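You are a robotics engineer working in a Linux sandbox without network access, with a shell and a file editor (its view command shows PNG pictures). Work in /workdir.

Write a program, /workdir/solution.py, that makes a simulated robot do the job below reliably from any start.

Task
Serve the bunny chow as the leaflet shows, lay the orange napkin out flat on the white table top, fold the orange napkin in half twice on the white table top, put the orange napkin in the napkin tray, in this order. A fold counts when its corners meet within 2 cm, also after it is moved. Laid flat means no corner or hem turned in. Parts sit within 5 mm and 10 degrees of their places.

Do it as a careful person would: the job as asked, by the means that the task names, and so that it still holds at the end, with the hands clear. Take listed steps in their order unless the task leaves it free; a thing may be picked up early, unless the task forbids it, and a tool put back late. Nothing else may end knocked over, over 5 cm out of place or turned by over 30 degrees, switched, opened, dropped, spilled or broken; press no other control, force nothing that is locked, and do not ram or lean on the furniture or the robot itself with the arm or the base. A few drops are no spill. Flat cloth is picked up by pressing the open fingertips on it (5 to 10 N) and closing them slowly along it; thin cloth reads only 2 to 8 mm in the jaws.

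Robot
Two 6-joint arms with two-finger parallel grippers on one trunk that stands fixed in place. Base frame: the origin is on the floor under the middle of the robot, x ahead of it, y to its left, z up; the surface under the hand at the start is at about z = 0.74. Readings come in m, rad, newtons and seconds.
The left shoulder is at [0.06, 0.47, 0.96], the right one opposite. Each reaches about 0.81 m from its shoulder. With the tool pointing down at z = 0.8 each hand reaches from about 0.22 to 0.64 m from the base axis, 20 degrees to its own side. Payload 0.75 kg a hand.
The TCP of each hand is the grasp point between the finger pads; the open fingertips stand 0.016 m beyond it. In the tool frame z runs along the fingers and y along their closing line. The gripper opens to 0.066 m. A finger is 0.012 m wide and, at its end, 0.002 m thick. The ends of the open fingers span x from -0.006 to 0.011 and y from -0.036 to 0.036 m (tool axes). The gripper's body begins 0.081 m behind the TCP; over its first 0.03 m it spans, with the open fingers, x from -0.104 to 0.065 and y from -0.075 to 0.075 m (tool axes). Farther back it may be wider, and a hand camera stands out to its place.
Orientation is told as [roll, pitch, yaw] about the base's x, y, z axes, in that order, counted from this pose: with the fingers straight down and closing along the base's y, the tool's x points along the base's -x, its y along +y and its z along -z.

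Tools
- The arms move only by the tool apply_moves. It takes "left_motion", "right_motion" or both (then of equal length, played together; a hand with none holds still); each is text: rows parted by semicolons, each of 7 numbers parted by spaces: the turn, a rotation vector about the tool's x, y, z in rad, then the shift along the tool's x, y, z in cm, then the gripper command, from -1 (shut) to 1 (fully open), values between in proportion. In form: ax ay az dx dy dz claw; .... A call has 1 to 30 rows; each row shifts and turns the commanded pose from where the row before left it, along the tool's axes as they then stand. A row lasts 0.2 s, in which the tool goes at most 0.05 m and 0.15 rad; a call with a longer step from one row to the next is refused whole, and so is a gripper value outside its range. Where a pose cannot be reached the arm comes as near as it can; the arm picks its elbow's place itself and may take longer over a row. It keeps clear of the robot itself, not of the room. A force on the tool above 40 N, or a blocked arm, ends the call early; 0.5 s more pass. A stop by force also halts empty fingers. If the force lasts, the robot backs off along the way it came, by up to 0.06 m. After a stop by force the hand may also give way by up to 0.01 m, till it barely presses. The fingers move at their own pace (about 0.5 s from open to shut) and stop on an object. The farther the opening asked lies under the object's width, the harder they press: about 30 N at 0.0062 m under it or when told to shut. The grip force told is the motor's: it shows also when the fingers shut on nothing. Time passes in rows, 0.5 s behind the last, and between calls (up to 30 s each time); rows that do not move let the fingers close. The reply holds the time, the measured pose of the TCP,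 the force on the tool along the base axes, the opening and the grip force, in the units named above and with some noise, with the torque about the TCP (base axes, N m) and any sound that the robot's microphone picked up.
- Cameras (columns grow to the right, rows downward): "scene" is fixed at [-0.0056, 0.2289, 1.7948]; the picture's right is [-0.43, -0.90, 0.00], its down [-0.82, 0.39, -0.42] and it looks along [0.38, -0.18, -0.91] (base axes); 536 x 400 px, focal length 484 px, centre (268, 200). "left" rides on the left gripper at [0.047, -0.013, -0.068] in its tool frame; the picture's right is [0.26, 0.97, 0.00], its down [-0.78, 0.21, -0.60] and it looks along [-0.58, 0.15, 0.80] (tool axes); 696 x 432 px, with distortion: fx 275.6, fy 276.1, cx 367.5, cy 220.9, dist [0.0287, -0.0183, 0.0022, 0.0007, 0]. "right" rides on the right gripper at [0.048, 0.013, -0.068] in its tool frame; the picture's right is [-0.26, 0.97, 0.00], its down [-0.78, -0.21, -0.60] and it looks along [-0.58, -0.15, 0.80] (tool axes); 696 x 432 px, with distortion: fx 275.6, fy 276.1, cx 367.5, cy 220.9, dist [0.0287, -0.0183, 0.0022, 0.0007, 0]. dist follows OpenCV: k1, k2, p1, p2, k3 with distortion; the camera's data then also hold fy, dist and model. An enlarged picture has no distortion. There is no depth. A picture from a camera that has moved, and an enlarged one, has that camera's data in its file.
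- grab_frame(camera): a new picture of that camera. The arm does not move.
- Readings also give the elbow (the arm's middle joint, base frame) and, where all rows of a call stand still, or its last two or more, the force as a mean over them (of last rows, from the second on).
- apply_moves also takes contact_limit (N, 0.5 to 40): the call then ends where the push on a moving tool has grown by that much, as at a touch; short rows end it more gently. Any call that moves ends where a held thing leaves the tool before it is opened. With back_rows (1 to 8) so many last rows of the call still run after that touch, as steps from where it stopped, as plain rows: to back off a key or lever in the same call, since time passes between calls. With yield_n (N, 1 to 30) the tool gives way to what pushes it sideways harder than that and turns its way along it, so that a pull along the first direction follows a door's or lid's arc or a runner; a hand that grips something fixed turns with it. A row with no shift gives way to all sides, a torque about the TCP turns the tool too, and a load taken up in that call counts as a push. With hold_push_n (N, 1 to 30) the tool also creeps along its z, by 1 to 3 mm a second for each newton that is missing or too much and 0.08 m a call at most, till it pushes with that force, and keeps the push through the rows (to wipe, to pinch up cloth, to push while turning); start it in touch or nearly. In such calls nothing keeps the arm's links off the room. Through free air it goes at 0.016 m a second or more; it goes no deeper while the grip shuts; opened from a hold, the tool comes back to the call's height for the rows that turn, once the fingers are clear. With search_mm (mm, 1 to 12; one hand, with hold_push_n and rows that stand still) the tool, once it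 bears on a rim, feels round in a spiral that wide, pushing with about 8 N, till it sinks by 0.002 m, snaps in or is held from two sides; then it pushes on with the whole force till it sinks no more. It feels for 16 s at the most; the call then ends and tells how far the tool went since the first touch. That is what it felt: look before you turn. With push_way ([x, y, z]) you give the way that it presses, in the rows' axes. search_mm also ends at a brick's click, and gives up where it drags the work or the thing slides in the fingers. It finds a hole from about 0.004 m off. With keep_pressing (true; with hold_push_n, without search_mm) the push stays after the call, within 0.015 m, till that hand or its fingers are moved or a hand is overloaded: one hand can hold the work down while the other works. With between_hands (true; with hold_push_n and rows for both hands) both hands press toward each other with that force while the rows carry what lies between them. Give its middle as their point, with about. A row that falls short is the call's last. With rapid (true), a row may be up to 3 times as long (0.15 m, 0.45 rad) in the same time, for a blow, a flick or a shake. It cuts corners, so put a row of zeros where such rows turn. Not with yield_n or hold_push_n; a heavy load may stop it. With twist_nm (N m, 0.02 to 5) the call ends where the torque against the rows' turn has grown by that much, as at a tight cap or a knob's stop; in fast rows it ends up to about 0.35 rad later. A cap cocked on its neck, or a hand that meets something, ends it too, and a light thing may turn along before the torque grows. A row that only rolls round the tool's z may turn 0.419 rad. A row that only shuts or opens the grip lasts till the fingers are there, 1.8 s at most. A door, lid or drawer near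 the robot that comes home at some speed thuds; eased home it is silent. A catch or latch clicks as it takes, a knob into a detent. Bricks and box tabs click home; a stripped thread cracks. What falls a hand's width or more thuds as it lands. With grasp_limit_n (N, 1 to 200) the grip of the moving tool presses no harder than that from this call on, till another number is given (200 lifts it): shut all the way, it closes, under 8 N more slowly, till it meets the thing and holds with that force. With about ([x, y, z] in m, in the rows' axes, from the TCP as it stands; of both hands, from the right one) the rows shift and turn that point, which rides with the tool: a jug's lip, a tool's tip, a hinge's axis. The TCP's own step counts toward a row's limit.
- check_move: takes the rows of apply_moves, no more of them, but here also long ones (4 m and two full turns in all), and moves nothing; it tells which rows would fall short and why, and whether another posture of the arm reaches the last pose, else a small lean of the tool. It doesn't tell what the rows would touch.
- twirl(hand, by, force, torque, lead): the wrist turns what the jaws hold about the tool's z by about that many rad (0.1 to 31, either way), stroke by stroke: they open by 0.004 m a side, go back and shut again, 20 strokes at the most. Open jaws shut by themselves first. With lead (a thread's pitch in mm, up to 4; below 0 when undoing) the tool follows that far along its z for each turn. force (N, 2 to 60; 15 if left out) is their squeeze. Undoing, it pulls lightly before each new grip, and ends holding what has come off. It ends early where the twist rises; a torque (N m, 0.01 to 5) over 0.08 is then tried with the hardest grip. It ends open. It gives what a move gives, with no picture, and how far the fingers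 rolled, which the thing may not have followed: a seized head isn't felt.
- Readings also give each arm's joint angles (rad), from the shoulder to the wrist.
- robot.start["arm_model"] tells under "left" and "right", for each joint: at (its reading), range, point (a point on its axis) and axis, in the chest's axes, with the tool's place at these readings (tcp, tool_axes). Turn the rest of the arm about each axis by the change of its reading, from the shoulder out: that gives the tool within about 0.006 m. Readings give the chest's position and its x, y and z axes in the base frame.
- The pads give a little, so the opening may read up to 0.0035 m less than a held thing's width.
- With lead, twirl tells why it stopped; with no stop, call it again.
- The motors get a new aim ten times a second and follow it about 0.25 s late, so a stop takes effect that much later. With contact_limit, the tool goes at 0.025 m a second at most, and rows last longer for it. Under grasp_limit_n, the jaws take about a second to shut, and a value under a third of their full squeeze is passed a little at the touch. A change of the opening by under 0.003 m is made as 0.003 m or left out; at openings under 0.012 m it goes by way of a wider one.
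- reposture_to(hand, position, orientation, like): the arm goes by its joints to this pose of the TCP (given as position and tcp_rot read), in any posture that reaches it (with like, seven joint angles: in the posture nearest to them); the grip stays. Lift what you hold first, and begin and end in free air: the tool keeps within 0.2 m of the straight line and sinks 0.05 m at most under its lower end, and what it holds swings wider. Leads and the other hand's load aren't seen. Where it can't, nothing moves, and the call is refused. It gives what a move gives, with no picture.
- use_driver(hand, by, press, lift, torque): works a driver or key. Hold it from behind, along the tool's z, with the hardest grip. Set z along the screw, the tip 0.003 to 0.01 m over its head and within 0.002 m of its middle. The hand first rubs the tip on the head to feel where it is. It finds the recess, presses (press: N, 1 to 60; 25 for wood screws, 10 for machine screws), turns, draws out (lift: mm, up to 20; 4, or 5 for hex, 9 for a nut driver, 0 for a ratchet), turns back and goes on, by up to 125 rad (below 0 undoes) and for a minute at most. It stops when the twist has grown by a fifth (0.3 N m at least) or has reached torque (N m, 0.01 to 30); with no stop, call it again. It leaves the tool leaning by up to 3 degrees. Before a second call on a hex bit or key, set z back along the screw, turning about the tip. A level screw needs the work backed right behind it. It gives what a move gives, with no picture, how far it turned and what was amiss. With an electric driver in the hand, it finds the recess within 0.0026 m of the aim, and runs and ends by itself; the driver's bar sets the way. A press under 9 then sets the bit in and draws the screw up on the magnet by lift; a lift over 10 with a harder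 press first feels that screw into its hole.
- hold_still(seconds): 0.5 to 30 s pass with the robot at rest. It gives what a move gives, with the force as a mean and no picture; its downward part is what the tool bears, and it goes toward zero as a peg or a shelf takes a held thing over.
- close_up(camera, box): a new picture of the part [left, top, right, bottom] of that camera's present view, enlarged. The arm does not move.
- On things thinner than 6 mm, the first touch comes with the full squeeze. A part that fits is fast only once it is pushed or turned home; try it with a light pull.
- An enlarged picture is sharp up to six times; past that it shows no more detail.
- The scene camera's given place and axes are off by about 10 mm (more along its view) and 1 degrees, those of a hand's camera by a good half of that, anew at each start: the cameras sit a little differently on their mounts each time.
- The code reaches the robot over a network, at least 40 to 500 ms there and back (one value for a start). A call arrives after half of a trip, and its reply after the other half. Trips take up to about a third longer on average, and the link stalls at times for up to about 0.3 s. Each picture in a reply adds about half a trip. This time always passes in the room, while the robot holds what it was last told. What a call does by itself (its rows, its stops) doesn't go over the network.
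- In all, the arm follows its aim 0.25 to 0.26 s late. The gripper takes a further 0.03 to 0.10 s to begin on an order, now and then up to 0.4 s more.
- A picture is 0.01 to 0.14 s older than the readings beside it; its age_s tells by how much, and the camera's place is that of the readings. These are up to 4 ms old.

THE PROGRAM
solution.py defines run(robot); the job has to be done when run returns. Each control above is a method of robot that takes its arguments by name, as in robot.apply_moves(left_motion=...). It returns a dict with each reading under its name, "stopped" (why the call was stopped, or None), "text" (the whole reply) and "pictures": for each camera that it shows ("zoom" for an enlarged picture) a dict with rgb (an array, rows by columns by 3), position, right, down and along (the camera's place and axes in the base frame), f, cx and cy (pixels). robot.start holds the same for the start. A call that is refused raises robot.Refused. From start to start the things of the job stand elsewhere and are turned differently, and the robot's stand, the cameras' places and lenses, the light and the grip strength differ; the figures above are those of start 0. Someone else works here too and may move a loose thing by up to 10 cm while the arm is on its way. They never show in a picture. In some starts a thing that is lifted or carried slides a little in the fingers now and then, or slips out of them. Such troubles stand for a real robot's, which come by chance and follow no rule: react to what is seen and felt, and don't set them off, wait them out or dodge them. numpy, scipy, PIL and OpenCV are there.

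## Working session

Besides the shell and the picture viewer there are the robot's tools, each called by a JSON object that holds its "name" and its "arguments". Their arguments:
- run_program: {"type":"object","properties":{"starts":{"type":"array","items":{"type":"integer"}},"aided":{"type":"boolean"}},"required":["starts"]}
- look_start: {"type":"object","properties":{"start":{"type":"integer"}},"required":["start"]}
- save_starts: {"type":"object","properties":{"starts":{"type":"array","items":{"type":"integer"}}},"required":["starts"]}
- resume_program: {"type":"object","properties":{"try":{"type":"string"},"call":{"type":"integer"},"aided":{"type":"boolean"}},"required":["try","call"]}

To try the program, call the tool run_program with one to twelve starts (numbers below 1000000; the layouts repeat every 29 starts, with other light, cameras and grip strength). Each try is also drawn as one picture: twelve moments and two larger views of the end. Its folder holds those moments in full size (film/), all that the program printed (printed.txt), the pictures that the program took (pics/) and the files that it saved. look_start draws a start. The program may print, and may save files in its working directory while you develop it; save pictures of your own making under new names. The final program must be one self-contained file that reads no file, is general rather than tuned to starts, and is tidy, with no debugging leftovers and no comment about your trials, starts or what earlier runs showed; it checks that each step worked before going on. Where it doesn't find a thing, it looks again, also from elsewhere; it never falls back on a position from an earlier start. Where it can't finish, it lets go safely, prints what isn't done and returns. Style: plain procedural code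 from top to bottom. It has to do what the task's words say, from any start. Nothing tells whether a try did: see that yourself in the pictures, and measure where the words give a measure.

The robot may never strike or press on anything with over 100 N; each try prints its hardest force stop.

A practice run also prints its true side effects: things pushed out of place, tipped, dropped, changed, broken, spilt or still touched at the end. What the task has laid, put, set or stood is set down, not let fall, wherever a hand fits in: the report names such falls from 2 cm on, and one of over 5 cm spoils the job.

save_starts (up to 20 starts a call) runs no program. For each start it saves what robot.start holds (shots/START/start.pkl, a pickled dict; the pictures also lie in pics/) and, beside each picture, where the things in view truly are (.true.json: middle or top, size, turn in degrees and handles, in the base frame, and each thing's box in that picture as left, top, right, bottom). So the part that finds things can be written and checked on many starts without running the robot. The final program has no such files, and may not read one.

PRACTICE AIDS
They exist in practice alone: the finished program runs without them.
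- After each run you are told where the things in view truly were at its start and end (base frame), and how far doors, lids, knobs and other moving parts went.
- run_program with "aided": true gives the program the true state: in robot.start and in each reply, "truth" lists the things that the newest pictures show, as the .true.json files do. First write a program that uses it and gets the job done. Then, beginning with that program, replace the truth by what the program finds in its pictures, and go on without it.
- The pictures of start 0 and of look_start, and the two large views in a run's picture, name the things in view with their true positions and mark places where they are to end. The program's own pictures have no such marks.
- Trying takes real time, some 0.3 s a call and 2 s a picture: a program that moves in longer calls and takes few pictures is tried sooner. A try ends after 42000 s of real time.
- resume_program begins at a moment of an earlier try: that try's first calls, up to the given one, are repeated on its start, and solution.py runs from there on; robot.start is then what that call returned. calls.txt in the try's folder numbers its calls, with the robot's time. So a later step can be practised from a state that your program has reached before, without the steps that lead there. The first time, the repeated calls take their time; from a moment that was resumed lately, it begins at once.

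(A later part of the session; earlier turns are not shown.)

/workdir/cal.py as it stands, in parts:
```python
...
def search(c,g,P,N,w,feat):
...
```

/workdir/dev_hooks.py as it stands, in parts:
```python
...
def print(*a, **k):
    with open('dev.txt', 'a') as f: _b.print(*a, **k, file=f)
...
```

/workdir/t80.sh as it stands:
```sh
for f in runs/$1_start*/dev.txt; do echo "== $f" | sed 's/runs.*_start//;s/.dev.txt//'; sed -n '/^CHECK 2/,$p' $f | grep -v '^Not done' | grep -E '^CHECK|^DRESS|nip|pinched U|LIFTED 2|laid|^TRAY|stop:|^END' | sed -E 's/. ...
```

{"name": "run_program", "arguments": {"starts": [5,34,9,38,12,13,42,22,51,24,53,23], "aided": true}}

```text
start 5: the program ran to its end; ended at 1323 s after 634 calls; force stops 0; side effects: none; picture: runs/203_start5/film.png
truly, at the start (base frame, m): serving board middle [0.329, -0.271, 0.748], turned -88.0 degrees; curry-filled loaf middle [0.518, -0.321, 0.77], turned -5.0 degrees; bread plug middle [0.604, -0.318, 0.752], turned -85.0 degrees; sambal spoon middle [0.504, -0.141, 0.746], turned 44.0 degrees; carrot sambal dish middle [0.59, -0.513, 0.756], turned 118.0 degrees; chutney dish middle [0.546, -0.425, 0.756], turned -122.0 degrees; raita dish middle [0.296, -0.529, 0.756], turned -164.0 degrees; orange napkin middle [0.461, 0.053, 0.763], its own corners [[0.442, 0.082, 0.74], [0.4, 0.023, 0.754], [0.485, -0.08, 0.741], [0.515, 0.132, 0.743]], 29% lying open; white table top top [0.556, -0.06, 0.74], turned -90.0 degrees; tray top [0.428, 0.373, 0.745], turned -123.0 degrees; napkin tray middle [0.428, 0.373, 0.754], turned -123.0 degrees
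truly, at the end (base frame, m): serving board middle [0.331, -0.289, 0.748], turned -88.0 degrees; curry-filled loaf middle [0.518, -0.321, 0.77], turned -5.0 degrees; bread plug middle [0.604, -0.318, 0.752], turned -85.0 degrees; sambal spoon middle [0.275, -0.332, 0.755], turned -89.0 degrees; carrot sambal dish middle [0.59, -0.513, 0.756], turned 118.0 degrees; chutney dish middle [0.546, -0.425, 0.756], turned -122.0 degrees; raita dish middle [0.296, -0.529, 0.756], turned -164.0 degrees; orange napkin middle [0.392, 0.015, 0.745], its own corners [[0.481, -0.025, 0.744], [0.483, -0.034, 0.743], [0.473, -0.046, 0.743], [0.449, -0.048, 0.743]], 25% lying open; white table top top [0.556, -0.06, 0.74], turned -90.0 degrees; tray top [0.428, 0.373, 0.745], turned -123.0 degrees; napkin tray middle [0.428, 0.373, 0.754], turned -123.0 degrees; leaflet middle [0.759, -0.249, 0.873], turned -88.0 degrees

start 34: the program ran to its end; ended at 1344 s after 808 calls; force stops 0; side effects: none; picture: runs/203_start34/film.png
truly, at the start (base frame, m): serving board middle [0.329, -0.271, 0.748], turned -88.0 degrees; curry-filled loaf middle [0.518, -0.321, 0.77], turned -5.0 degrees; bread plug middle [0.604, -0.318, 0.752], turned -85.0 degrees; sambal spoon middle [0.504, -0.141, 0.746], turned 44.0 degrees; carrot sambal dish middle [0.59, -0.513, 0.756], turned 118.0 degrees; chutney dish middle [0.546, -0.425, 0.756], turned -122.0 degrees; raita dish middle [0.296, -0.529, 0.756], turned -164.0 degrees; orange napkin middle [0.461, 0.053, 0.763], its own corners [[0.442, 0.082, 0.74], [0.4, 0.023, 0.754], [0.485, -0.08, 0.741], [0.515, 0.132, 0.743]], 29% lying open; white table top top [0.556, -0.06, 0.74], turned -90.0 degrees; tray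 top [0.428, 0.373, 0.745], turned -123.0 degrees; leaflet middle [0.759, -0.249, 0.873], turned -88.0 degrees; napkin tray middle [0.428, 0.373, 0.754], turned -123.0 degrees
truly, at the end (base frame, m): serving board middle [0.328, -0.27, 0.748], turned -88.0 degrees; curry-filled loaf middle [0.518, -0.321, 0.77], turned -5.0 degrees; bread plug middle [0.604, -0.318, 0.752], turned -85.0 degrees; sambal spoon middle [0.272, -0.31, 0.755], turned -89.0 degrees; carrot sambal dish middle [0.59, -0.513, 0.756], turned 118.0 degrees; chutney dish middle [0.546, -0.425, 0.756], turned -122.0 degrees; raita dish middle [0.296, -0.529, 0.756], turned -164.0 degrees; orange napkin middle [0.492, 0.065, 0.748], its own corners [[0.38, 0.155, 0.747], [0.386, 0.119, 0.745], [0.544, -0.096, 0.741], [0.428, 0.03, 0.743]], 35% lying open; white table top top [0.556, -0.06, 0.74], turned -90.0 degrees; tray top [0.428, 0.373, 0.745], turned -123.0 degrees; leaflet middle [0.759, -0.249, 0.873], turned -88.0 degrees; napkin tray middle [0.428, 0.373, 0.754], turned -123.0 degrees

start 9: the program ran to its end; ended at 1303 s after 770 calls; force stops 1, the hardest at 40 N; side effects: none; picture: runs/203_start9/film.png
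truly, at the start (base frame, m): serving board middle [0.245, -0.292, 0.748], turned -82.0 degrees; curry-filled loaf middle [0.466, -0.352, 0.77], turned 116.0 degrees; bread plug middle [0.443, -0.255, 0.752], turned 169.0 degrees; sambal spoon middle [0.468, -0.148, 0.746], turned 15.0 degrees; carrot sambal dish middle [0.403, -0.448, 0.756], turned 95.0 degrees; chutney dish middle [0.485, -0.489, 0.756], turned 12.0 degrees; raita dish middle [0.353, -0.537, 0.756], turned -30.0 degrees; orange napkin middle [0.353, 0.073, 0.758], its own corners [[0.319, 0.087, 0.741], [0.363, -0.029, 0.757], [0.4, -0.047, 0.741], [0.4, 0.174, 0.741]], 33% lying open; white table top top [0.456, -0.06, 0.74], turned -90.0 degrees; tray top [0.358, 0.328, 0.745], turned -99.0 degrees; leaflet middle [0.644, -0.21, 0.873], turned -90.0 degrees; napkin tray middle [0.358, 0.328, 0.754], turned -99.0 degrees
truly, at the end (base frame, m): serving board middle [0.29, -0.292, 0.748], turned -81.0 degrees; curry-filled loaf middle [0.466, -0.352, 0.77], turned 116.0 degrees; bread plug middle [0.443, -0.255, 0.752], turned 169.0 degrees; sambal spoon middle [0.24, -0.342, 0.755], turned -81.0 degrees; carrot sambal dish middle [0.403, -0.448, 0.756], turned 95.0 degrees; chutney dish middle [0.485, -0.489, 0.756], turned 12.0 degrees; raita dish middle [0.353, -0.537, 0.756], turned -30.0 degrees; orange napkin middle [0.345, 0.01, 0.742], its own corners [[0.273, -0.117, 0.757], [0.246, 0.159, 0.741], [0.466, 0.15, 0.745], [0.463, -0.112, 0.749]], 80% lying open; white table top top [0.456, -0.06, 0.74], turned -90.0 degrees; tray top [0.358, 0.328, 0.745], turned -99.0 degrees; leaflet middle [0.644, -0.21, 0.873], turned -90.0 degrees; napkin tray middle [0.358, 0.328, 0.754],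 turned -99.0 degrees

start 38: the program ran to its end; ended at 1311 s after 731 calls; force stops 9, the hardest at 41 N; side effects: none; picture: runs/203_start38/film.png
truly, at the start (base frame, m): serving board middle [0.245, -0.292, 0.748], turned -82.0 degrees; curry-filled loaf middle [0.466, -0.352, 0.77], turned 116.0 degrees; bread plug middle [0.443, -0.255, 0.752], turned 169.0 degrees; sambal spoon middle [0.468, -0.148, 0.746], turned 15.0 degrees; carrot sambal dish middle [0.403, -0.448, 0.756], turned 95.0 degrees; chutney dish middle [0.485, -0.489, 0.756], turned 12.0 degrees; raita dish middle [0.353, -0.537, 0.756], turned -30.0 degrees; orange napkin middle [0.353, 0.073, 0.758], its own corners [[0.319, 0.087, 0.741], [0.363, -0.029, 0.757], [0.4, -0.047, 0.741], [0.4, 0.174, 0.741]], 33% lying open; white table top top [0.456, -0.06, 0.74], turned -90.0 degrees; tray top [0.358, 0.328, 0.745], turned -99.0 degrees; leaflet middle [0.644, -0.21, 0.873], turned -90.0 degrees; napkin tray middle [0.358, 0.328, 0.754], turned -99.0 degrees
truly, at the end (base frame, m): serving board middle [0.286, -0.291, 0.748], turned -81.0 degrees; curry-filled loaf middle [0.466, -0.352, 0.77], turned 116.0 degrees; bread plug middle [0.443, -0.255, 0.752], turned 169.0 degrees; sambal spoon middle [0.236, -0.338, 0.755], turned -80.0 degrees; carrot sambal dish middle [0.403, -0.448, 0.756], turned 95.0 degrees; chutney dish middle [0.485, -0.489, 0.756], turned 12.0 degrees; raita dish middle [0.353, -0.537, 0.756], turned -30.0 degrees; orange napkin middle [0.335, 0.023, 0.744], its own corners [[0.47, 0.173, 0.746], [0.449, -0.093, 0.74], [0.222, -0.123, 0.741], [0.21, 0.153, 0.741]], 82% lying open; white table top top [0.456, -0.06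, 0.74], turned -90.0 degrees; tray top [0.358, 0.328, 0.745], turned -99.0 degrees; napkin tray middle [0.358, 0.328, 0.754], turned -99.0 degrees; leaflet middle [0.644, -0.21, 0.873], turned -90.0 degrees

start 12: the program ran to its end; ended at 1304 s after 746 calls; force stops 4, the hardest at 52 N; side effects: none; picture: runs/203_start12/film.png
truly, at the start (base frame, m): serving board middle [0.354, -0.242, 0.748], turned -80.0 degrees; curry-filled loaf middle [0.327, -0.578, 0.77], turned -21.0 degrees; bread plug middle [0.589, -0.322, 0.752], turned -62.0 degrees; sambal spoon middle [0.563, -0.186, 0.746], turned -64.0 degrees; carrot sambal dish middle [0.591, -0.488, 0.756], turned -33.0 degrees; chutney dish middle [0.441, -0.539, 0.756], turned 61.0 degrees; raita dish middle [0.382, -0.466, 0.756], turned 83.0 degrees; orange napkin middle [0.511, 0.106, 0.76], its own corners [[0.489, 0.116, 0.74], [0.452, 0.057, 0.756], [0.509, -0.024, 0.741], [0.598, 0.18, 0.744]], 30% lying open; white table top top [0.556, -0.06, 0.74], turned -90.0 degrees; tray top [0.466, 0.298, 0.745], turned -106.0 degrees; leaflet middle [0.754, -0.231, 0.873], turned -89.0 degrees; napkin tray middle [0.466, 0.298, 0.754], turned -106.0 degrees
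truly, at the end (base frame, m): serving board middle [0.36, -0.332, 0.748], turned -79.0 degrees; curry-filled loaf middle [0.327, -0.578, 0.77], turned -21.0 degrees; bread plug middle [0.589, -0.322, 0.752], turned -62.0 degrees; sambal spoon middle [0.31, -0.38, 0.755], turned -81.0 degrees; carrot sambal dish middle [0.591, -0.488, 0.756], turned -33.0 degrees; chutney dish middle [0.441, -0.539, 0.756], turned 61.0 degrees; raita dish middle [0.382, -0.466, 0.756], turned 83.0 degrees; orange napkin middle [0.329, 0.018, 0.748], its own corners [[0.45, -0.03, 0.741], [0.355, 0.005, 0.741], [0.325, -0.036, 0.741], [0.442, -0.016, 0.742]], 32% lying open; white table top top [0.556, -0.06, 0.74], turned -90.0 degrees; tray top [0.466, 0.298, 0.745], turned -106.0 degrees; napkin tray middle [0.466, 0.298, 0.754], turned -106.0 degrees

start 13: the program ran to its end; ended at 1317 s after 755 calls; force stops 0; side effects: none; picture: runs/203_start13/film.png
truly, at the start (base frame, m): serving board middle [0.319, -0.219, 0.748], turned -88.0 degrees; curry-filled loaf middle [0.512, -0.316, 0.77], turned -111.0 degrees; bread plug middle [0.318, -0.527, 0.752], turned -5.0 degrees; sambal spoon middle [0.523, -0.102, 0.746], turned -70.0 degrees; carrot sambal dish middle [0.562, -0.445, 0.756], turned 80.0 degrees; chutney dish middle [0.366, -0.397, 0.756], turned -163.0 degrees; raita dish middle [0.291, -0.387, 0.756], turned 123.0 degrees; orange napkin middle [0.392, 0.056, 0.756], its own corners [[0.351, 0.074, 0.74], [0.337, 0.007, 0.755], [0.47, -0.067, 0.741], [0.454, 0.163, 0.743]], 35% lying open; white table top top [0.506, -0.01, 0.74], turned -90.0 degrees; tray top [0.331, 0.303, 0.745], turned -92.0 degrees; napkin tray middle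 [0.331, 0.303, 0.754], turned -92.0 degrees; leaflet middle [0.692, -0.094, 0.873], turned -95.0 degrees
truly, at the end (base frame, m): serving board middle [0.319, -0.306, 0.748], turned -87.0 degrees; curry-filled loaf middle [0.512, -0.316, 0.77], turned -111.0 degrees; bread plug middle [0.318, -0.527, 0.752], turned -5.0 degrees; sambal spoon middle [0.264, -0.346, 0.755], turned -90.0 degrees; carrot sambal dish middle [0.562, -0.445, 0.756], turned 80.0 degrees; chutney dish middle [0.367, -0.436, 0.756], turned -168.0 degrees; raita dish middle [0.293, -0.44, 0.756], turned 120.0 degrees; orange napkin middle [0.367, 0.015, 0.743], its own corners [[0.494, 0.155, 0.749], [0.475, -0.102, 0.752], [0.307, -0.123, 0.751], [0.295, 0.144, 0.751]], 76% lying open; white table top top [0.506, -0.01, 0.74], turned -90.0 degrees; tray top [0.331, 0.303, 0.745], turned -92.0 degrees; napkin tray middle [0.331, 0.303, 0.754], turned -92.0 degrees; leaflet middle [0.692, -0.094, 0.873], turned -95.0 degrees

start 42: the program ran to its end; ended at 1255 s after 660 calls; force stops 0; side effects: none; picture: runs/203_start42/film.png
truly, at the start (base frame, m): serving board middle [0.319, -0.219, 0.748], turned -88.0 degrees; curry-filled loaf middle [0.512, -0.316, 0.77], turned -111.0 degrees; bread plug middle [0.318, -0.527, 0.752], turned -5.0 degrees; sambal spoon middle [0.523, -0.102, 0.746], turned -70.0 degrees; carrot sambal dish middle [0.562, -0.445, 0.756], turned 80.0 degrees; chutney dish middle [0.366, -0.397, 0.756], turned -163.0 degrees; raita dish middle [0.291, -0.387, 0.756], turned 123.0 degrees; orange napkin middle [0.392, 0.056, 0.756], its own corners [[0.351, 0.074, 0.74], [0.337, 0.007, 0.755], [0.47, -0.067, 0.741], [0.454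, 0.163, 0.743]], 35% lying open; white table top top [0.506, -0.01, 0.74], turned -90.0 degrees; tray top [0.331, 0.303, 0.745], turned -92.0 degrees; napkin tray middle [0.331, 0.303, 0.754], turned -92.0 degrees; leaflet middle [0.692, -0.094, 0.873], turned -95.0 degrees
truly, at the end (base frame, m): serving board middle [0.322, -0.303, 0.748], turned -87.0 degrees; curry-filled loaf middle [0.512, -0.316, 0.77], turned -111.0 degrees; bread plug middle [0.318, -0.527, 0.752], turned -5.0 degrees; sambal spoon middle [0.266, -0.345, 0.755], turned -89.0 degrees; carrot sambal dish middle [0.562, -0.445, 0.756], turned 80.0 degrees; chutney dish middle [0.367, -0.433, 0.756], turned -168.0 degrees; raita dish middle [0.293, -0.438, 0.756], turned 120.0 degrees; orange napkin middle [0.424, 0.012, 0.742], its own corners [[0.559, -0.145, 0.744], [0.272, -0.122, 0.741], [0.29, 0.171, 0.741], [0.577, 0.145, 0.741]], 97% lying open; white table top top [0.506, -0.01, 0.74], turned -90.0 degrees; tray top [0.331, 0.303, 0.745], turned -92.0 degrees; napkin tray middle [0.331, 0.303, 0.754], turned -92.0 degrees

start 22: the program ran to its end; ended at 1347 s after 778 calls; force stops 0; side effects: none; picture: runs/203_start22/film.png
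truly, at the start (base frame, m): serving board middle [0.325, -0.299, 0.748], turned -81.0 degrees; curry-filled loaf middle [0.277, -0.521, 0.77], turned -167.0 degrees; bread plug middle [0.429, -0.491, 0.752], turned 92.0 degrees; sambal spoon middle [0.514, -0.201, 0.746], turned 0.0 degrees; carrot sambal dish middle [0.568, -0.402, 0.756], turned 98.0 degrees; chutney dish middle [0.485, -0.295, 0.756], turned -160.0 degrees; raita dish middle [0.476, -0.378, 0.756], turned -80.0 degrees; orange napkin middle [0.421, 0.041, 0.76], its own corners [[0.404, 0.067, 0.74], [0.37, 0.008, 0.746], [0.425, -0.1, 0.746], [0.503, 0.092, 0.741]], 31% lying open; white table top top [0.506, -0.06, 0.74], turned -90.0 degrees; tray top [0.304, 0.348, 0.745], turned -91.0 degrees; leaflet middle [0.705, -0.26, 0.873], turned -90.0 degrees; napkin tray middle [0.304, 0.348, 0.754], turned -91.0 degrees
truly, at the end (base frame, m): serving board middle [0.325, -0.299, 0.748], turned -81.0 degrees; curry-filled loaf middle [0.277, -0.521, 0.77], turned -167.0 degrees; bread plug middle [0.429, -0.491, 0.752], turned 92.0 degrees; sambal spoon middle [0.514, -0.201, 0.746], turned 0.0 degrees; carrot sambal dish middle [0.568, -0.402, 0.756], turned 98.0 degrees; chutney dish middle [0.485, -0.295, 0.756], turned -160.0 degrees; raita dish middle [0.476, -0.378, 0.756], turned -80.0 degrees; orange napkin middle [0.415, 0.035, 0.742], its own corners [[0.288, 0.186, 0.741], [0.257, -0.101, 0.746], [0.549, -0.118, 0.741], [0.541, 0.166, 0.741]], 95% lying open; white table top top [0.506, -0.06, 0.74], turned -90.0 degrees; tray top [0.304, 0.348, 0.745], turned -91.0 degrees; napkin tray middle [0.304, 0.348, 0.754], turned -91.0 degrees; leaflet middle [0.705, -0.26, 0.873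], turned -90.0 degrees

start 51: the program ran to its end; ended at 1331 s after 717 calls; force stops 1, the hardest at 40 N; side effects: none; picture: runs/203_start51/film.png
truly, at the start (base frame, m): serving board middle [0.325, -0.299, 0.748], turned -81.0 degrees; curry-filled loaf middle [0.277, -0.521, 0.77], turned -167.0 degrees; bread plug middle [0.429, -0.491, 0.752], turned 92.0 degrees; sambal spoon middle [0.514, -0.201, 0.746], turned 0.0 degrees; carrot sambal dish middle [0.568, -0.402, 0.756], turned 98.0 degrees; chutney dish middle [0.485, -0.295, 0.756], turned -160.0 degrees; raita dish middle [0.476, -0.378, 0.756], turned -80.0 degrees; orange napkin middle [0.421, 0.041, 0.76], its own corners [[0.404, 0.067, 0.74], [0.37, 0.008, 0.746], [0.425, -0.1, 0.746], [0.503, 0.092, 0.741]], 31% lying open; white table top top [0.506, -0.06, 0.74], turned -90.0 degrees; tray top [0.304, 0.348, 0.745], turned -91.0 degrees; napkin tray middle [0.304, 0.348, 0.754], turned -91.0 degrees; leaflet middle [0.705, -0.26, 0.873], turned -90.0 degrees
truly, at the end (base frame, m): serving board middle [0.325, -0.299, 0.748], turned -81.0 degrees; curry-filled loaf middle [0.277, -0.521, 0.77], turned -167.0 degrees; bread plug middle [0.429, -0.491, 0.752], turned 92.0 degrees; sambal spoon middle [0.514, -0.201, 0.746], turned 0.0 degrees; carrot sambal dish middle [0.568, -0.402, 0.756], turned 98.0 degrees; chutney dish middle [0.485, -0.295, 0.756], turned -160.0 degrees; raita dish middle [0.476, -0.378, 0.756], turned -80.0 degrees; orange napkin middle [0.45, 0.026, 0.743], its own corners [[0.589, 0.183, 0.748], [0.302, 0.158, 0.741], [0.364, -0.115, 0.741], [0.562, -0.083, 0.741]], 89% lying open; white table top top [0.506, -0.06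, 0.74], turned -90.0 degrees; tray top [0.304, 0.348, 0.745], turned -91.0 degrees; napkin tray middle [0.304, 0.348, 0.754], turned -91.0 degrees; leaflet middle [0.705, -0.26, 0.873], turned -90.0 degrees

start 24: the program ran to its end; ended at 1302 s after 740 calls; force stops 0; side effects: none; picture: runs/203_start24/film.png
truly, at the start (base frame, m): serving board middle [0.301, -0.174, 0.748], turned -85.0 degrees; curry-filled loaf middle [0.42, -0.516, 0.77], turned 106.0 degrees; bread plug middle [0.518, -0.351, 0.752], turned -130.0 degrees; sambal spoon middle [0.487, -0.124, 0.746], turned 130.0 degrees; carrot sambal dish middle [0.539, -0.265, 0.756], turned 80.0 degrees; chutney dish middle [0.46, -0.429, 0.756], turned -13.0 degrees; raita dish middle [0.274, -0.422, 0.756], turned 12.0 degrees; orange napkin middle [0.45, 0.039, 0.76], its own corners [[0.435, 0.068, 0.74], [0.382, -0.013, 0.743], [0.426, -0.08, 0.741], [0.55, 0.125, 0.741]], 32% lying open; white table top top [0.506, -0.06, 0.74], turned -90.0 degrees; tray top [0.371, 0.346, 0.745], turned -53.0 degrees; leaflet middle [0.702, -0.267, 0.873], turned -94.0 degrees; napkin tray middle [0.371, 0.346, 0.754], turned -53.0 degrees
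truly, at the end (base frame, m): serving board middle [0.314, -0.295, 0.748], turned -84.0 degrees; curry-filled loaf middle [0.42, -0.516, 0.77], turned 106.0 degrees; bread plug middle [0.518, -0.351, 0.752], turned -130.0 degrees; sambal spoon middle [0.261, -0.338, 0.755], turned -86.0 degrees; chutney dish middle [0.46, -0.429, 0.756], turned -13.0 degrees; raita dish middle [0.275, -0.432, 0.756], turned 15.0 degrees; orange napkin middle [0.453, 0.033, 0.742], its own corners [[0.603, 0.157, 0.749], [0.579, -0.13, 0.746], [0.294, -0.092, 0.744], [0.323, 0.191, 0.744]], 95% lying open; white table top top [0.506, -0.06, 0.74], turned -90.0 degrees; napkin tray middle [0.371, 0.346, 0.754], turned -53.0 degrees; leaflet middle [0.702, -0.267, 0.873], turned -94.0 degrees

start 53: the program ran to its end; ended at 1204 s after 630 calls; force stops 0; side effects: none; picture: runs/203_start53/film.png
truly, at the start (base frame, m): serving board middle [0.301, -0.174, 0.748], turned -85.0 degrees; curry-filled loaf middle [0.42, -0.516, 0.77], turned 106.0 degrees; bread plug middle [0.518, -0.351, 0.752], turned -130.0 degrees; sambal spoon middle [0.487, -0.124, 0.746], turned 130.0 degrees; carrot sambal dish middle [0.539, -0.265, 0.756], turned 80.0 degrees; chutney dish middle [0.46, -0.429, 0.756], turned -13.0 degrees; raita dish middle [0.274, -0.422, 0.756], turned 12.0 degrees; orange napkin middle [0.45, 0.039, 0.76], its own corners [[0.435, 0.068, 0.74], [0.382, -0.013, 0.743], [0.426, -0.08, 0.741], [0.55, 0.125, 0.741]], 32% lying open; white table top top [0.506, -0.06, 0.74], turned -90.0 degrees; tray top [0.371, 0.346, 0.745], turned -53.0 degrees; napkin tray middle [0.371, 0.346, 0.754], turned -53.0 degrees; leaflet middle [0.702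, -0.267, 0.873], turned -94.0 degrees
truly, at the end (base frame, m): serving board middle [0.315, -0.295, 0.748], turned -83.0 degrees; curry-filled loaf middle [0.42, -0.516, 0.77], turned 106.0 degrees; bread plug middle [0.518, -0.351, 0.752], turned -130.0 degrees; sambal spoon middle [0.262, -0.339, 0.755], turned -85.0 degrees; carrot sambal dish middle [0.539, -0.265, 0.756], turned 80.0 degrees; chutney dish middle [0.46, -0.429, 0.756], turned -13.0 degrees; raita dish middle [0.276, -0.433, 0.756], turned 16.0 degrees; orange napkin middle [0.415, 0.001, 0.742], its own corners [[0.57, -0.041, 0.755], [0.294, -0.093, 0.741], [0.279, -0.087, 0.741], [0.555, -0.037, 0.758]], 50% lying open; white table top top [0.506, -0.06, 0.74], turned -90.0 degrees; napkin tray middle [0.371, 0.346, 0.754], turned -53.0 degrees; leaflet middle [0.702, -0.267, 0.873], turned -94.0 degrees

start 23: the program ran to its end; ended at 1346 s after 658 calls; force stops 7, the hardest at 50 N; side effects: bc loaf broken; picture: runs/203_start23/film.png
truly, at the start (base frame, m): serving board middle [0.319, -0.168, 0.748], turned -90.0 degrees; curry-filled loaf middle [0.472, -0.209, 0.77], turned 47.0 degrees; bread plug middle [0.565, -0.223, 0.752], turned -5.0 degrees; sambal spoon middle [0.52, -0.091, 0.746], turned -44.0 degrees; carrot sambal dish middle [0.483, -0.301, 0.756], turned -108.0 degrees; chutney dish middle [0.401, -0.405, 0.756], turned -93.0 degrees; raita dish middle [0.527, -0.397, 0.756], turned -156.0 degrees; orange napkin middle [0.445, 0.194, 0.76], its own corners [[0.427, 0.22, 0.741], [0.451, 0.106, 0.748], [0.458, 0.061, 0.741], [0.512, 0.27, 0.744]], 27% lying open; white table top top [0.506, 0.04, 0.74], turned -90.0 degrees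; tray top [0.443, 0.449, 0.745], turned -110.0 degrees; leaflet middle [0.702, -0.206, 0.873], turned -90.0 degrees; napkin tray middle [0.443, 0.449, 0.754], turned -110.0 degrees
truly, at the end (base frame, m): serving board middle [0.323, -0.278, 0.748], turned -89.0 degrees; curry-filled loaf middle [0.453, -0.043, 0.754], turned 45.0 degrees; bread plug middle [0.565, -0.223, 0.752], turned -5.0 degrees; sambal spoon middle [0.265, -0.316, 0.755], turned -92.0 degrees; carrot sambal dish middle [0.483, -0.301, 0.756], turned -108.0 degrees; chutney dish middle [0.402, -0.409, 0.756], turned -92.0 degrees; raita dish middle [0.527, -0.397, 0.756], turned -156.0 degrees; orange napkin middle [0.357, 0.054, 0.748], its own corners [[0.419, 0.238, 0.749], [0.353, 0.12, 0.742], [0.257, -0.11, 0.741], [0.504, -0.022, 0.756]], 72% lying open; white table top top [0.506, 0.04, 0.74], turned -90.0 degrees; tray top [0.443, 0.449, 0.745], turned -110.0 degrees; napkin tray middle [0.443, 0.449, 0.754], turned -110.0 degrees; leaflet middle [0.702, -0.206, 0.873], turned -90.0 degrees
```

```bash
cd /workdir && python3 t83.py 203 | sed -E 's/ top [0-9]+//g; s/CHECK/C/g; s/hump /h/g; s/true /T/g; s/\[-?0?\.?@/@/g'
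```

```text
== 203_start12  room@141(28 203 136 5486)P+[19,19]L(88 26 265 8495)(90 23 268 8786)(93 7 271 7696)uu(94 5 289 8597) @359 F1 C 2 T5 [-2  6] 0.040 h4
    F2 F2 F2 C 4 T14 [-0  0] 0.048 h10
   (23 208 144 8586)P+[^48,22](22 226 122 4780)P+[^32,41](25 217 127 5504)P+[65,0](25 216 126 5544)P-s!(25 216 128 5544)P-s!(25 221 128 5540)P-s!(25 221 130 5540)P-s!(25 216 128 5544)P+[^43,19](26 216 140 6550)P-[^53,15](24 237 119 6080)P-s!!(24 239 122 6090)P-[^22,32](28 212 127 7064)P-[^20,32]
== 203_start13  room@150(33 185 117 8085)P+[19,18]L(88 33 264 8495)(91 22 278 9497)(94 8 276 9097)uu(95 9 290 9597) @371 F1 C 2 T12 [1 2] 0.047 h5
    F2 F2 C 4 T10 [1 5] 0.063 h10
   (24 208 146 4596)P+![^34,0](23 214 136 7586)P+[^18,16]L(49 155 158 4000)P-[^16,16]L(71 106 205 6050)P+[^20,16]L(72 105 170 6054)P-[^15,74](67 145 182 6000)P-[^20,16]L(80 70 239 0400)(94 33 268 0600)(86 44 260 0600)uu(89 30 270 0705)P+F[^16,20]L
== 203_start22  room@57(29 214 98 8080)P+[21,22]L(85 50 260 4996)(90 20 266 4996)(89 25 266 5896)uu(91 18 263 5896)P-[^14,18]L(85 34 263 0675)!(93 18 274 0797)!(94 17 268 0797)uu(93 15 270 0797)P+F[^19,19]L(79 48 230 7068)(77 62 226 8078)P+[^22,21]L(89 21 260 8985)(92 12 286 7988)(94 3 288 8988) @731 F1 C 2 T31 [-3  4] 0.041 h13
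   ![^18,18]L(42 116 96 7808)P+[^34,18](39 158 125 7909)P+[^46,18](36 122 80 6908)P+[^37,18](35 113 84 6888)P-[18,18]L(55 89 145 0957)P+[^16,18]L(87 22 264 0696)(89 21 263 0697)(89 22 263 0697)uu(92 18 266 0694)P-F[^18,0]
== 203_start23  room@180(26 219 114 9080)P+[19,19]L(87 28 244 9995)(93 15 272 8997)(96 -1 292 8996) @360 F1 C 2 T4 [1 2] 0.035 h3
    F2 C 4 T20 [3 3] 0.055 h14
   (24 205 146 8585)P+[^42,23](20 228 117 6770)P-[^19,30]!!!(24 220 136 5508)P+s(24 219 136 4508)P+s(25 215 140 4400)P+[^15,23]L(46 128 145 0757)P-![^0,0](45 128 140 0857)P-(45 129 141 0866)P-(45 128 141 0857)P-(45 128 140 0857)P-![^19,0]!(50 128 134 7640)P-![^91,0]!(50 115 140 0860)P-(50 112 140 0860)P-[91,19]L!(55 110 156 0490)P-[^19,19]L
== 203_start24  room@153(30 224 137 8080)P+[18,22]L(91 14 276 7897)(93 9 282 6897)(95 2 290 8798) @330 F1 C 2 T3 [-2  0] 0.032 h4
    F2 C 4 T31 [-1  7] 0.051 h20
   (24 210 144 8476)P+[^0,14](24 211 140 7077)P-[^31,16](25 209 115 6448)P+[^23,36](25 217 122 6608)P+![^18,41](21 255 121 8004)P+[^20,34](26 222 103 0007)P+![23,16]L(29 178 83 0500)P+[^13,29](30 197 108 0000)P-s(30 178 83 0500)P-[^31,18](34 132 97 6406)P-[^31,27](32 142 98 8000)P+s(31 139 88 4000)P-[38,31]L(39 131 125 5708)P+[^20,22]L(80 34 256 5998)
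== 203_start34  room@97(27 200 133 7486)P+[22,19]L(88 23 268 8997)(93 16 284 9998)(96 -1 294 8998) @250 F1 C 2 T5 [ 1 -2] 0.032 h5
    F2 C 4 T16 [1 1] 0.049 h13
   (24 208 144 8587)P+![^91,19](22 231 130 0795)P+[^17,29](24 225 117 5095)P-[^7,5](24 219 116 6596)P+[41,17]L(41 124 84 5705)P-[^19,19]L(44 160 44 0060)P+[^17,19]L(83 45 244 0996)(93 10 282 5986)(94 7 289 4996) @916 F1 C 2 T14 [-0  2] 0.044 h8
    F2 C 4 T16 [1 3] 0.043 h7
   (24 205 146 7588)P+[^36,41](20 227 117 7777)P+![^19,24](21 236 113 8650)P+![^19,84](24 238 102 6880)P+[19,19]L
== 203_start38  room@156(31 198 132 6908)P+![22,10](33 221 131 0008)P+[22,17]L(88 24 266 7996)(94 7 287 8994) @351 F1 C 2 T15 [-2  3] 0.045 h8
    F2 C 4 T13 [3 3] 0.059 h10
   (24 216 139 8098)P+[^14,23]L(42 116 140 7585)P-!!![^0,17]!(42 121 142 7876)P-!![^0,18]!(41 121 136 8770)P-!!!!![^0,0]!!(42 120 139 8770)P-!![20,0](42 115 141 8874)P-!!![^18,0]!(41 131 141 8570)P-[44,20]L!!(44 159 90 4540)P+[^0,17](49 143 104 8750)P+[^17,25](41 123 56 7060)P+[^21,19]L(68 88 166 4875)P-[^17,21]L!!
== 203_start42  room@171(33 185 113 8084)P+[18,18]L(87 38 254 9095)(91 21 286 8897)(95 4 293 8998) @333 F1 C 2 T4 [-1  2] 0.025 h4
    F2 C 4 T24 [ 7 10] 0.084 h13
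   (25 221 133 6080)P-[^26,16](24 219 90 0598)P+[^16,16]L(38 208 156 0584)P-[^18,16]L(47 133 66 0580)P+[^18,18]L(68 89 181 0686)P-[^16,18]L(81 38 262 7867)(93 10 286 8896) @1027 F1 C 2 T12 [-1  0] 0.061 h13
   [^18,16]L(92 14 281 7876)(94 11 287 8978) @1254
== 203_start5  room@162(27 200 134 7486)P+[18,16]L(93 14 275 8894)(95 10 286 8987) @316 F1 C 2 T7 [-1  2] 0.038 h4
    F2 F2 F2[^18,16]L(95 6 288 7797) @933 F1 C 2 T5 [-1  2] 0.030 h4
    F2 C 4 T17 [-1  0] 0.039 h14
   (24 211 146 8996)P+[^39,16](24 220 123 5840)P-[^16,9]
== 203_start51  room@65(29 215 103 9480)P+[19,22]L(89 30 260 8596)(90 20 262 8897)(94 11 266 8797)uu(94 6 272 8497)P-[^19,22]L(86 35 256 9877)(94 2 287 9897) @426 F1 C 2 T7 [-1  5] 0.049 h6
    F2 F2 F2 C 4 T8 [-0  1] 0.044 h11
   (24 211 146 7797)P+[^37,56](24 209 144 6887)P+![^0,28](23 216 132 6987)P-!!![0,43]!!!(23 215 128 6775)P+[43,19]L(45 171 125 0400)P-[^19,15]L(72 64 185 7470)P+[^19,19]L(85 35 216 8565)(89 34 222 8900)
== 203_start53  room@161(29 227 130 8080)P+[19,19]L(79 62 245 0096)(80 51 251 0097)(82 52 259 0998)P-[^19,0](83 46 248 0999)(77 47 243 0987)P-[^19,19]L(72 58 239 7807)P+[^22,19]L(86 45 244 7595)(84 37 262 5797)(94 5 278 6898)uu(94 7 276 8686)(95 4 282 8697)(95 4 290 8996) @788 F1 C 2 T19 [-0  5] 0.047 h5
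    F2 F2 F2
== 203_start9  room@131(31 196 131 7808)P+[20,16]L(92 9 282 8996)(93 10 282 8997)(94 2 288 9997) @297 F1 C 2 T4 [-3  2] 0.038 h4
    F2 C 4 T10 [1 1] 0.048 h10
   (24 208 144 7888)P+[^92,52](23 214 140 8688)P+[^0,32](23 212 140 8788)P+[36,16]L(23 224 136 4668)P-!!!!!!!!!![^12,16]L!(30 223 119 6800)P+!!!!!!!!![^12,16]L(71 102 185 4800)P-[^20,0](71 105 167 4700)P-[^24,16](64 113 142 0604)P-[^16,16]L!(79 86 230 0608)(94 26 271 6807)(91 16 271 6708)uu(91 20 273 6707)P+F[^16,16]L!!!!(79 49 230 9850)
```

```bash
cd /workdir && python3 - <<'E'
import glob,re
for f in sorted(glob.glob('runs/20[23]_*/dev.txt')):
    T=open(f).read();sp=re.search(r'NAPKIN spot \[(.*?)\] ([\d.]{4})',T)
    for b in T.split('LAY share')[1:]:
        b=b.split('checkpoint flat')[0]
        if 'stop:' not in b: continue
        m=re.search(r'pair (-?1) (\{.*\}) (\w+)',b);t='pull'
        if m:
            P=[[float(x) for x in q.split(',')] for q in re.findall(r'array\(\[(.*?)\]',m[2])];t=m[1]+' '+' '.join('%d,%d/%.1f'%(q[0]*100,q[1]*100,q[2]) for q in P)
        ev=[]
        for l in b.split('\n'):
            w=l.split()
            if 'stop:' in l:
                s=l.split('stop:')[1];k='F' if 'force' in s else 'B' if 'block' in s else 'self' if 'itself' in s or 'own' in s or 'other' in s else 'R'
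                ev.append(k+('l' if 'left' in s else '')+('r' if 'right' in s else ''))
            elif w and w[0] in('tested','span','stroke'): ev.append(w[0][:4])
        if len([e for e in ev if e[0] in 'FBRs' and e[:2] not in('sp','st')])>1 or any(e[0]=='F' for e in ev): print(f[14:-8],sp[1].split()[0][:5],b[2:5],t,' '.join(ev))
E
grep -h "stop:" runs/203_*/dev.txt | sed -E 's/.*stop: //; s/[0-9]+/N/g' | cut -c1-150| sort | uniq -c | sort -rn | head -8; grep -n -B7 -A4 -m1 "stop:" runs/203_start23/dev.txt | cut -c1-230; sed -n 1,57p src/p4_room.py
```

```text
154 0.365 .61 -1 24,13/5.7 27,-9/1.0 test span Rl Rl Rlr
154 0.365 .86 -1 24,13/5.5 23,-12/0.9 test span Rl Rl Rl Rl Rl Rr
154 0.365 .90 pull Rl Rl
154 0.365 .86 1 53,11/3.9 52,-17/2.2 test span Rl Rlr
159 0.42 .33 1 20,21/5.7 39,5/3.0 Rl test Rl Rl
159 0.42 .46 -1 23,19/2.3 22,-9/1.0 stro Fl
159 0.42 .43 -1 23,21/2.4 21,-9/1.1 stro Fl
159 0.42 .43 1 21,11/2.3 39,-10/2.7 Rl Rl Rl Rl Rl Rl Rl Rl Rl Rl Rl Rl
159 0.42 .45 -1 20,8/0.6 39,-11/3.0 Rr Rr
162 0.42 .57 -1 22,11/2.2 26,-11/0.7 stro Fl
164 0.42 .46 -1 22,10/2.4 25,-13/1.0 stro Rl Fl
164 0.42 .46 1 17,10/1.0 stro Rl Bl
164 0.42 .46 1 22,21/3.9 43,-1/2.8 stro Fl
12 0.42 .25 -1 22,13/2.4 37,-8/2.0 stro Fl
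12 0.42 .25 -1 22,16/2.4 37,-8/2.0 stro Fl
12 0.42 .25 -1 22,16/2.2 37,-8/2.0 stro Fl
12 0.42 .25 -1 22,16/2.2 37,-8/2.0 stro Fl
12 0.42 .24 -1 18,9/1.7 36,-5/1.9 stro Rl Bl
23 0.409 .20 -1 47,4/3.5 30,-4/0.3 test selfr Bl Fr
23 0.409 .46 -1 43,19/4.8 35,-11/6.1 Fr test
23 0.409 .45 -1 43,18/4.9 39,-9/6.2 Fr test Fr
23 0.409 .50 -1 43,19/5.0 39,-6/6.2 Fr test Fr
23 0.409 .50 -1 42,20/5.0 33,9/6.2 test span Fr
38 0.365 .42 -1 24,9/5.5 24,-6/0.9 Bl Fr Fl test Bl
38 0.365 .42 -1 24,7/5.7 25,-7/1.0 Fl Rlr test Fr
38 0.365 .41 -1 23,7/5.6 23,-7/0.8 selfr Bl selfl Bl selfl test Blr selfl
38 0.365 .42 -1 23,7/5.6 23,-7/0.8 Flr Rl test
38 0.365 .42 -1 22,7/5.5 22,-7/0.8 Flr Flr Flr test Flr
38 0.365 .41 -1 48,9/4.0 23,-7/1.0 test span Rl Rlr
38 0.365 .68 -1 28,9/5.8 33,-16/0.6 test span Rl Rlr
51 0.414 .23 -1 32,6/5.5 45,-8/2.3 selfr selfr selfr test selfl selfr Fr
9 0.365 .23 -1 49,12/4.6 39,2/0.0 selfl selfl selfl selfl selfl selfl selfl selfl selfl Flr test span Rl
9 0.365 .30 1 20,9/5.6 39,3/3.8 Rl Rl Rl Rl Rl Rl Rl Rl Rl test span
9 0.365 .91 1 50,15/3.8 50,-12/2.4 test span Rl Rl Rl Rl
     13  [('left ', 'row N: the arm would meet the other arm; short by N.N m and N.N rad)')]
     11  [('left ', "row N: the arm would meet the robot's body; short by N.N m and N.N rad)")]
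      9 row N (right hand): the force on the tool passed its limit  []
      7  [('left ', "row N: the arm would meet the robot's body; short by N.N m and N.N ra")]
      6 row N (left hand): the held thing left the tool; the comman []
      6 row N (left hand): the force on the tool passed its limit a []
      6  [('right', 'row N: the arm would meet the other arm; short by N.N m and N.N rad)')]
      5 row N (right hand): the held thing left the tool; the comma []
70-LAY share 0.202 slack 228 side 117 [0.6  0.75 0.76 0.  ] 445,-74,1 425,-86,1 413,-84,2 441,-68,9 open 0.22 top 27 d01,12,23,30,02,13 [23, 12, 33, 11, 34, 25]
71-   found [[0.31, -0.04, 0.32, 0.78], [0.37, 0.09, 5.04, 0.77], [0.48, 0.04, 3.52, 0.6], [0.44, -0.08, 2.32, 0.38]]
72-   pair -1 {'left': array([0.477, 0.044, 3.52 , 0.601]), 'right': array([ 0.307, -0.04 ,  0.32 ,  0.775])} False
73-   corner left [ 0.     0.    -0.08   0.184]
74-   corner right [-0.002  0.002  0.    -0.155]
75-   touch [ 2 -3  4] 7N 36 [1 2 4] 7N 36 loose [13, 11] gap [(0.0027, 3), (0.003, 6)] 0 [6, 5]
76-   tested True [0.0019, 0.003] [1, 0] 371,-31,109 400,-97,1 392,-97,2 389,-25,107 open 0.18 top 109 d01,12,23,30,02,13 [130, 8, 127, 19, 127, 129]
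77:   [380] stop:  [('right', 'row 2: the arm would meet the other arm; short by 0.011 m and 0.0 rad)')]
78-   [382] stop: row 5 (left hand): the arm was blocked (hand on the other a []
79-   [385] stop: row 6 (right hand): the force on the tool passed its limit  [('right', 'row 5: the arm would meet the other arm; short by 0.027 m and 0.0 rad)')]
80-LAY share 0.248 slack 220 side 136 [0.55 0.57 0.   0.81] 480,-72,1 413,-98,2 406,-99,2 465,-54,9 open 0.27 top 33 d01,12,23,30,02,13 [72, 7, 75, 25, 79, 68]
81-   found [[0.48, -0.07, 2.4, 0.84], [0.45, -0.24, 0.08, 0.73], [0.41, -0.1, 2.08, 0.57], [0.46, 0.07, 4.16, 0.56], [0.33, 0.07, 5.52, 0.56], [0.18, 0.12, 3.92, 0.4], [0.36, -0.09, 0.48, 0.34], [0.17, 0.07, 2.08, 0.32], [0.33, -


# ---------------------------------------------------------------- keeping clear

# The hand's body as boxes of (x from, x to, half y, back from, back to), counted from the fingertips.
HAND_BOXES = ((-0.04, 0.028, 0.078, 0.088, 0.122), (0.028, 0.062, 0.024, 0.085, 0.11),
              (-0.12, -0.04, 0.027, 0.11, 0.155), (-0.043, 0.025, 0.04, 0.13, 0.21))
DECK_FRONT, DECK_TOP = 0.165, 0.89
SAG = 0.012


def hand_points(opening):
    """Points on the hand's surface in the tool's axes, the fingers' ends left out."""
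    points = [(x, sign * (opening / 2 + y), -back) for back in (0.008, 0.018, 0.03, 0.045, 0.06, 0.075)
              for x in (-0.005 - 0.4 * back, 0.0, 0.005 + 0.26 * back)
              for y in (0.09 * back, 0.002 + min(0.42 * back, 0.028)) for sign in (-1, 1)]
    for low, high, half, *backs in HAND_BOXES:
        points += [(x, y, -back) for x in np.linspace(low, high, 3) for y in np.linspace(-half, half, 2 + int(half / 0.015))
                   for back in backs]
    return np.array(points)


def clearance(poses, points, skip=()):
    """For each pose, how near these points of the hand come to anything."""
    points = poses[..., None, :3] + points @ np.swapaxes(attitude(poses), -1, -2)
    gaps = [points[..., 2] - TABLE + 0.012, np.maximum(points[..., 0] - DECK_FRONT + 0.01, points[..., 2] - DECK_TOP)]
    gaps += [np.maximum(*distance_to(name, points)) for name in PLACE if name in SIZE and name not in skip]
    if "leaflet" in PLACE:
        aside = np.abs(own_frame(PLACE["leaflet"], points)[..., 1]) - LEAFLET_HALF
        gaps.append(np.max([0.9 * before_leaflet(points), aside, points[..., 2] - TABLE - LEAFLET_HEIGHT], 0) - 0.004)
    return np.min(gaps, 0).min(-1)


def unwound(hand, poses):
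    """These poses, with each yaw on the turn that the wrist can take."""
    poses, outward = np.array(poses, float), bearing(hand, poses)
    poses[..., 5] = outward + wrap(poses[..., 5] - outward)
    return poses


def strain(hand, poses):
    """0 where the arm is at ease, rising to 1 near its limits and to 100 beyond them."""
    q = joints_for(hand, poses)
    room = np.minimum(q - JOINT_LOW, JOINT_HIGH - q).min(-1)
    return np.where(reachable(hand, poses), np.maximum(np.clip(1 - room / 0.2, 0, 1), np.clip(2 - q[..., 2] / 0.4, 0, 1)), 100.0)


def backed(poses, by):
    """These poses, drawn back along the fingers."""
    poses = np.array(poses, float)
    poses[..., :3] -= by * attitude(poses)[..., 2]
    return poses


def combinations(*choices):
    return np.stack(np.meshgrid(*choices, indexing="ij"), -1).reshape(-1, len(choices))
```

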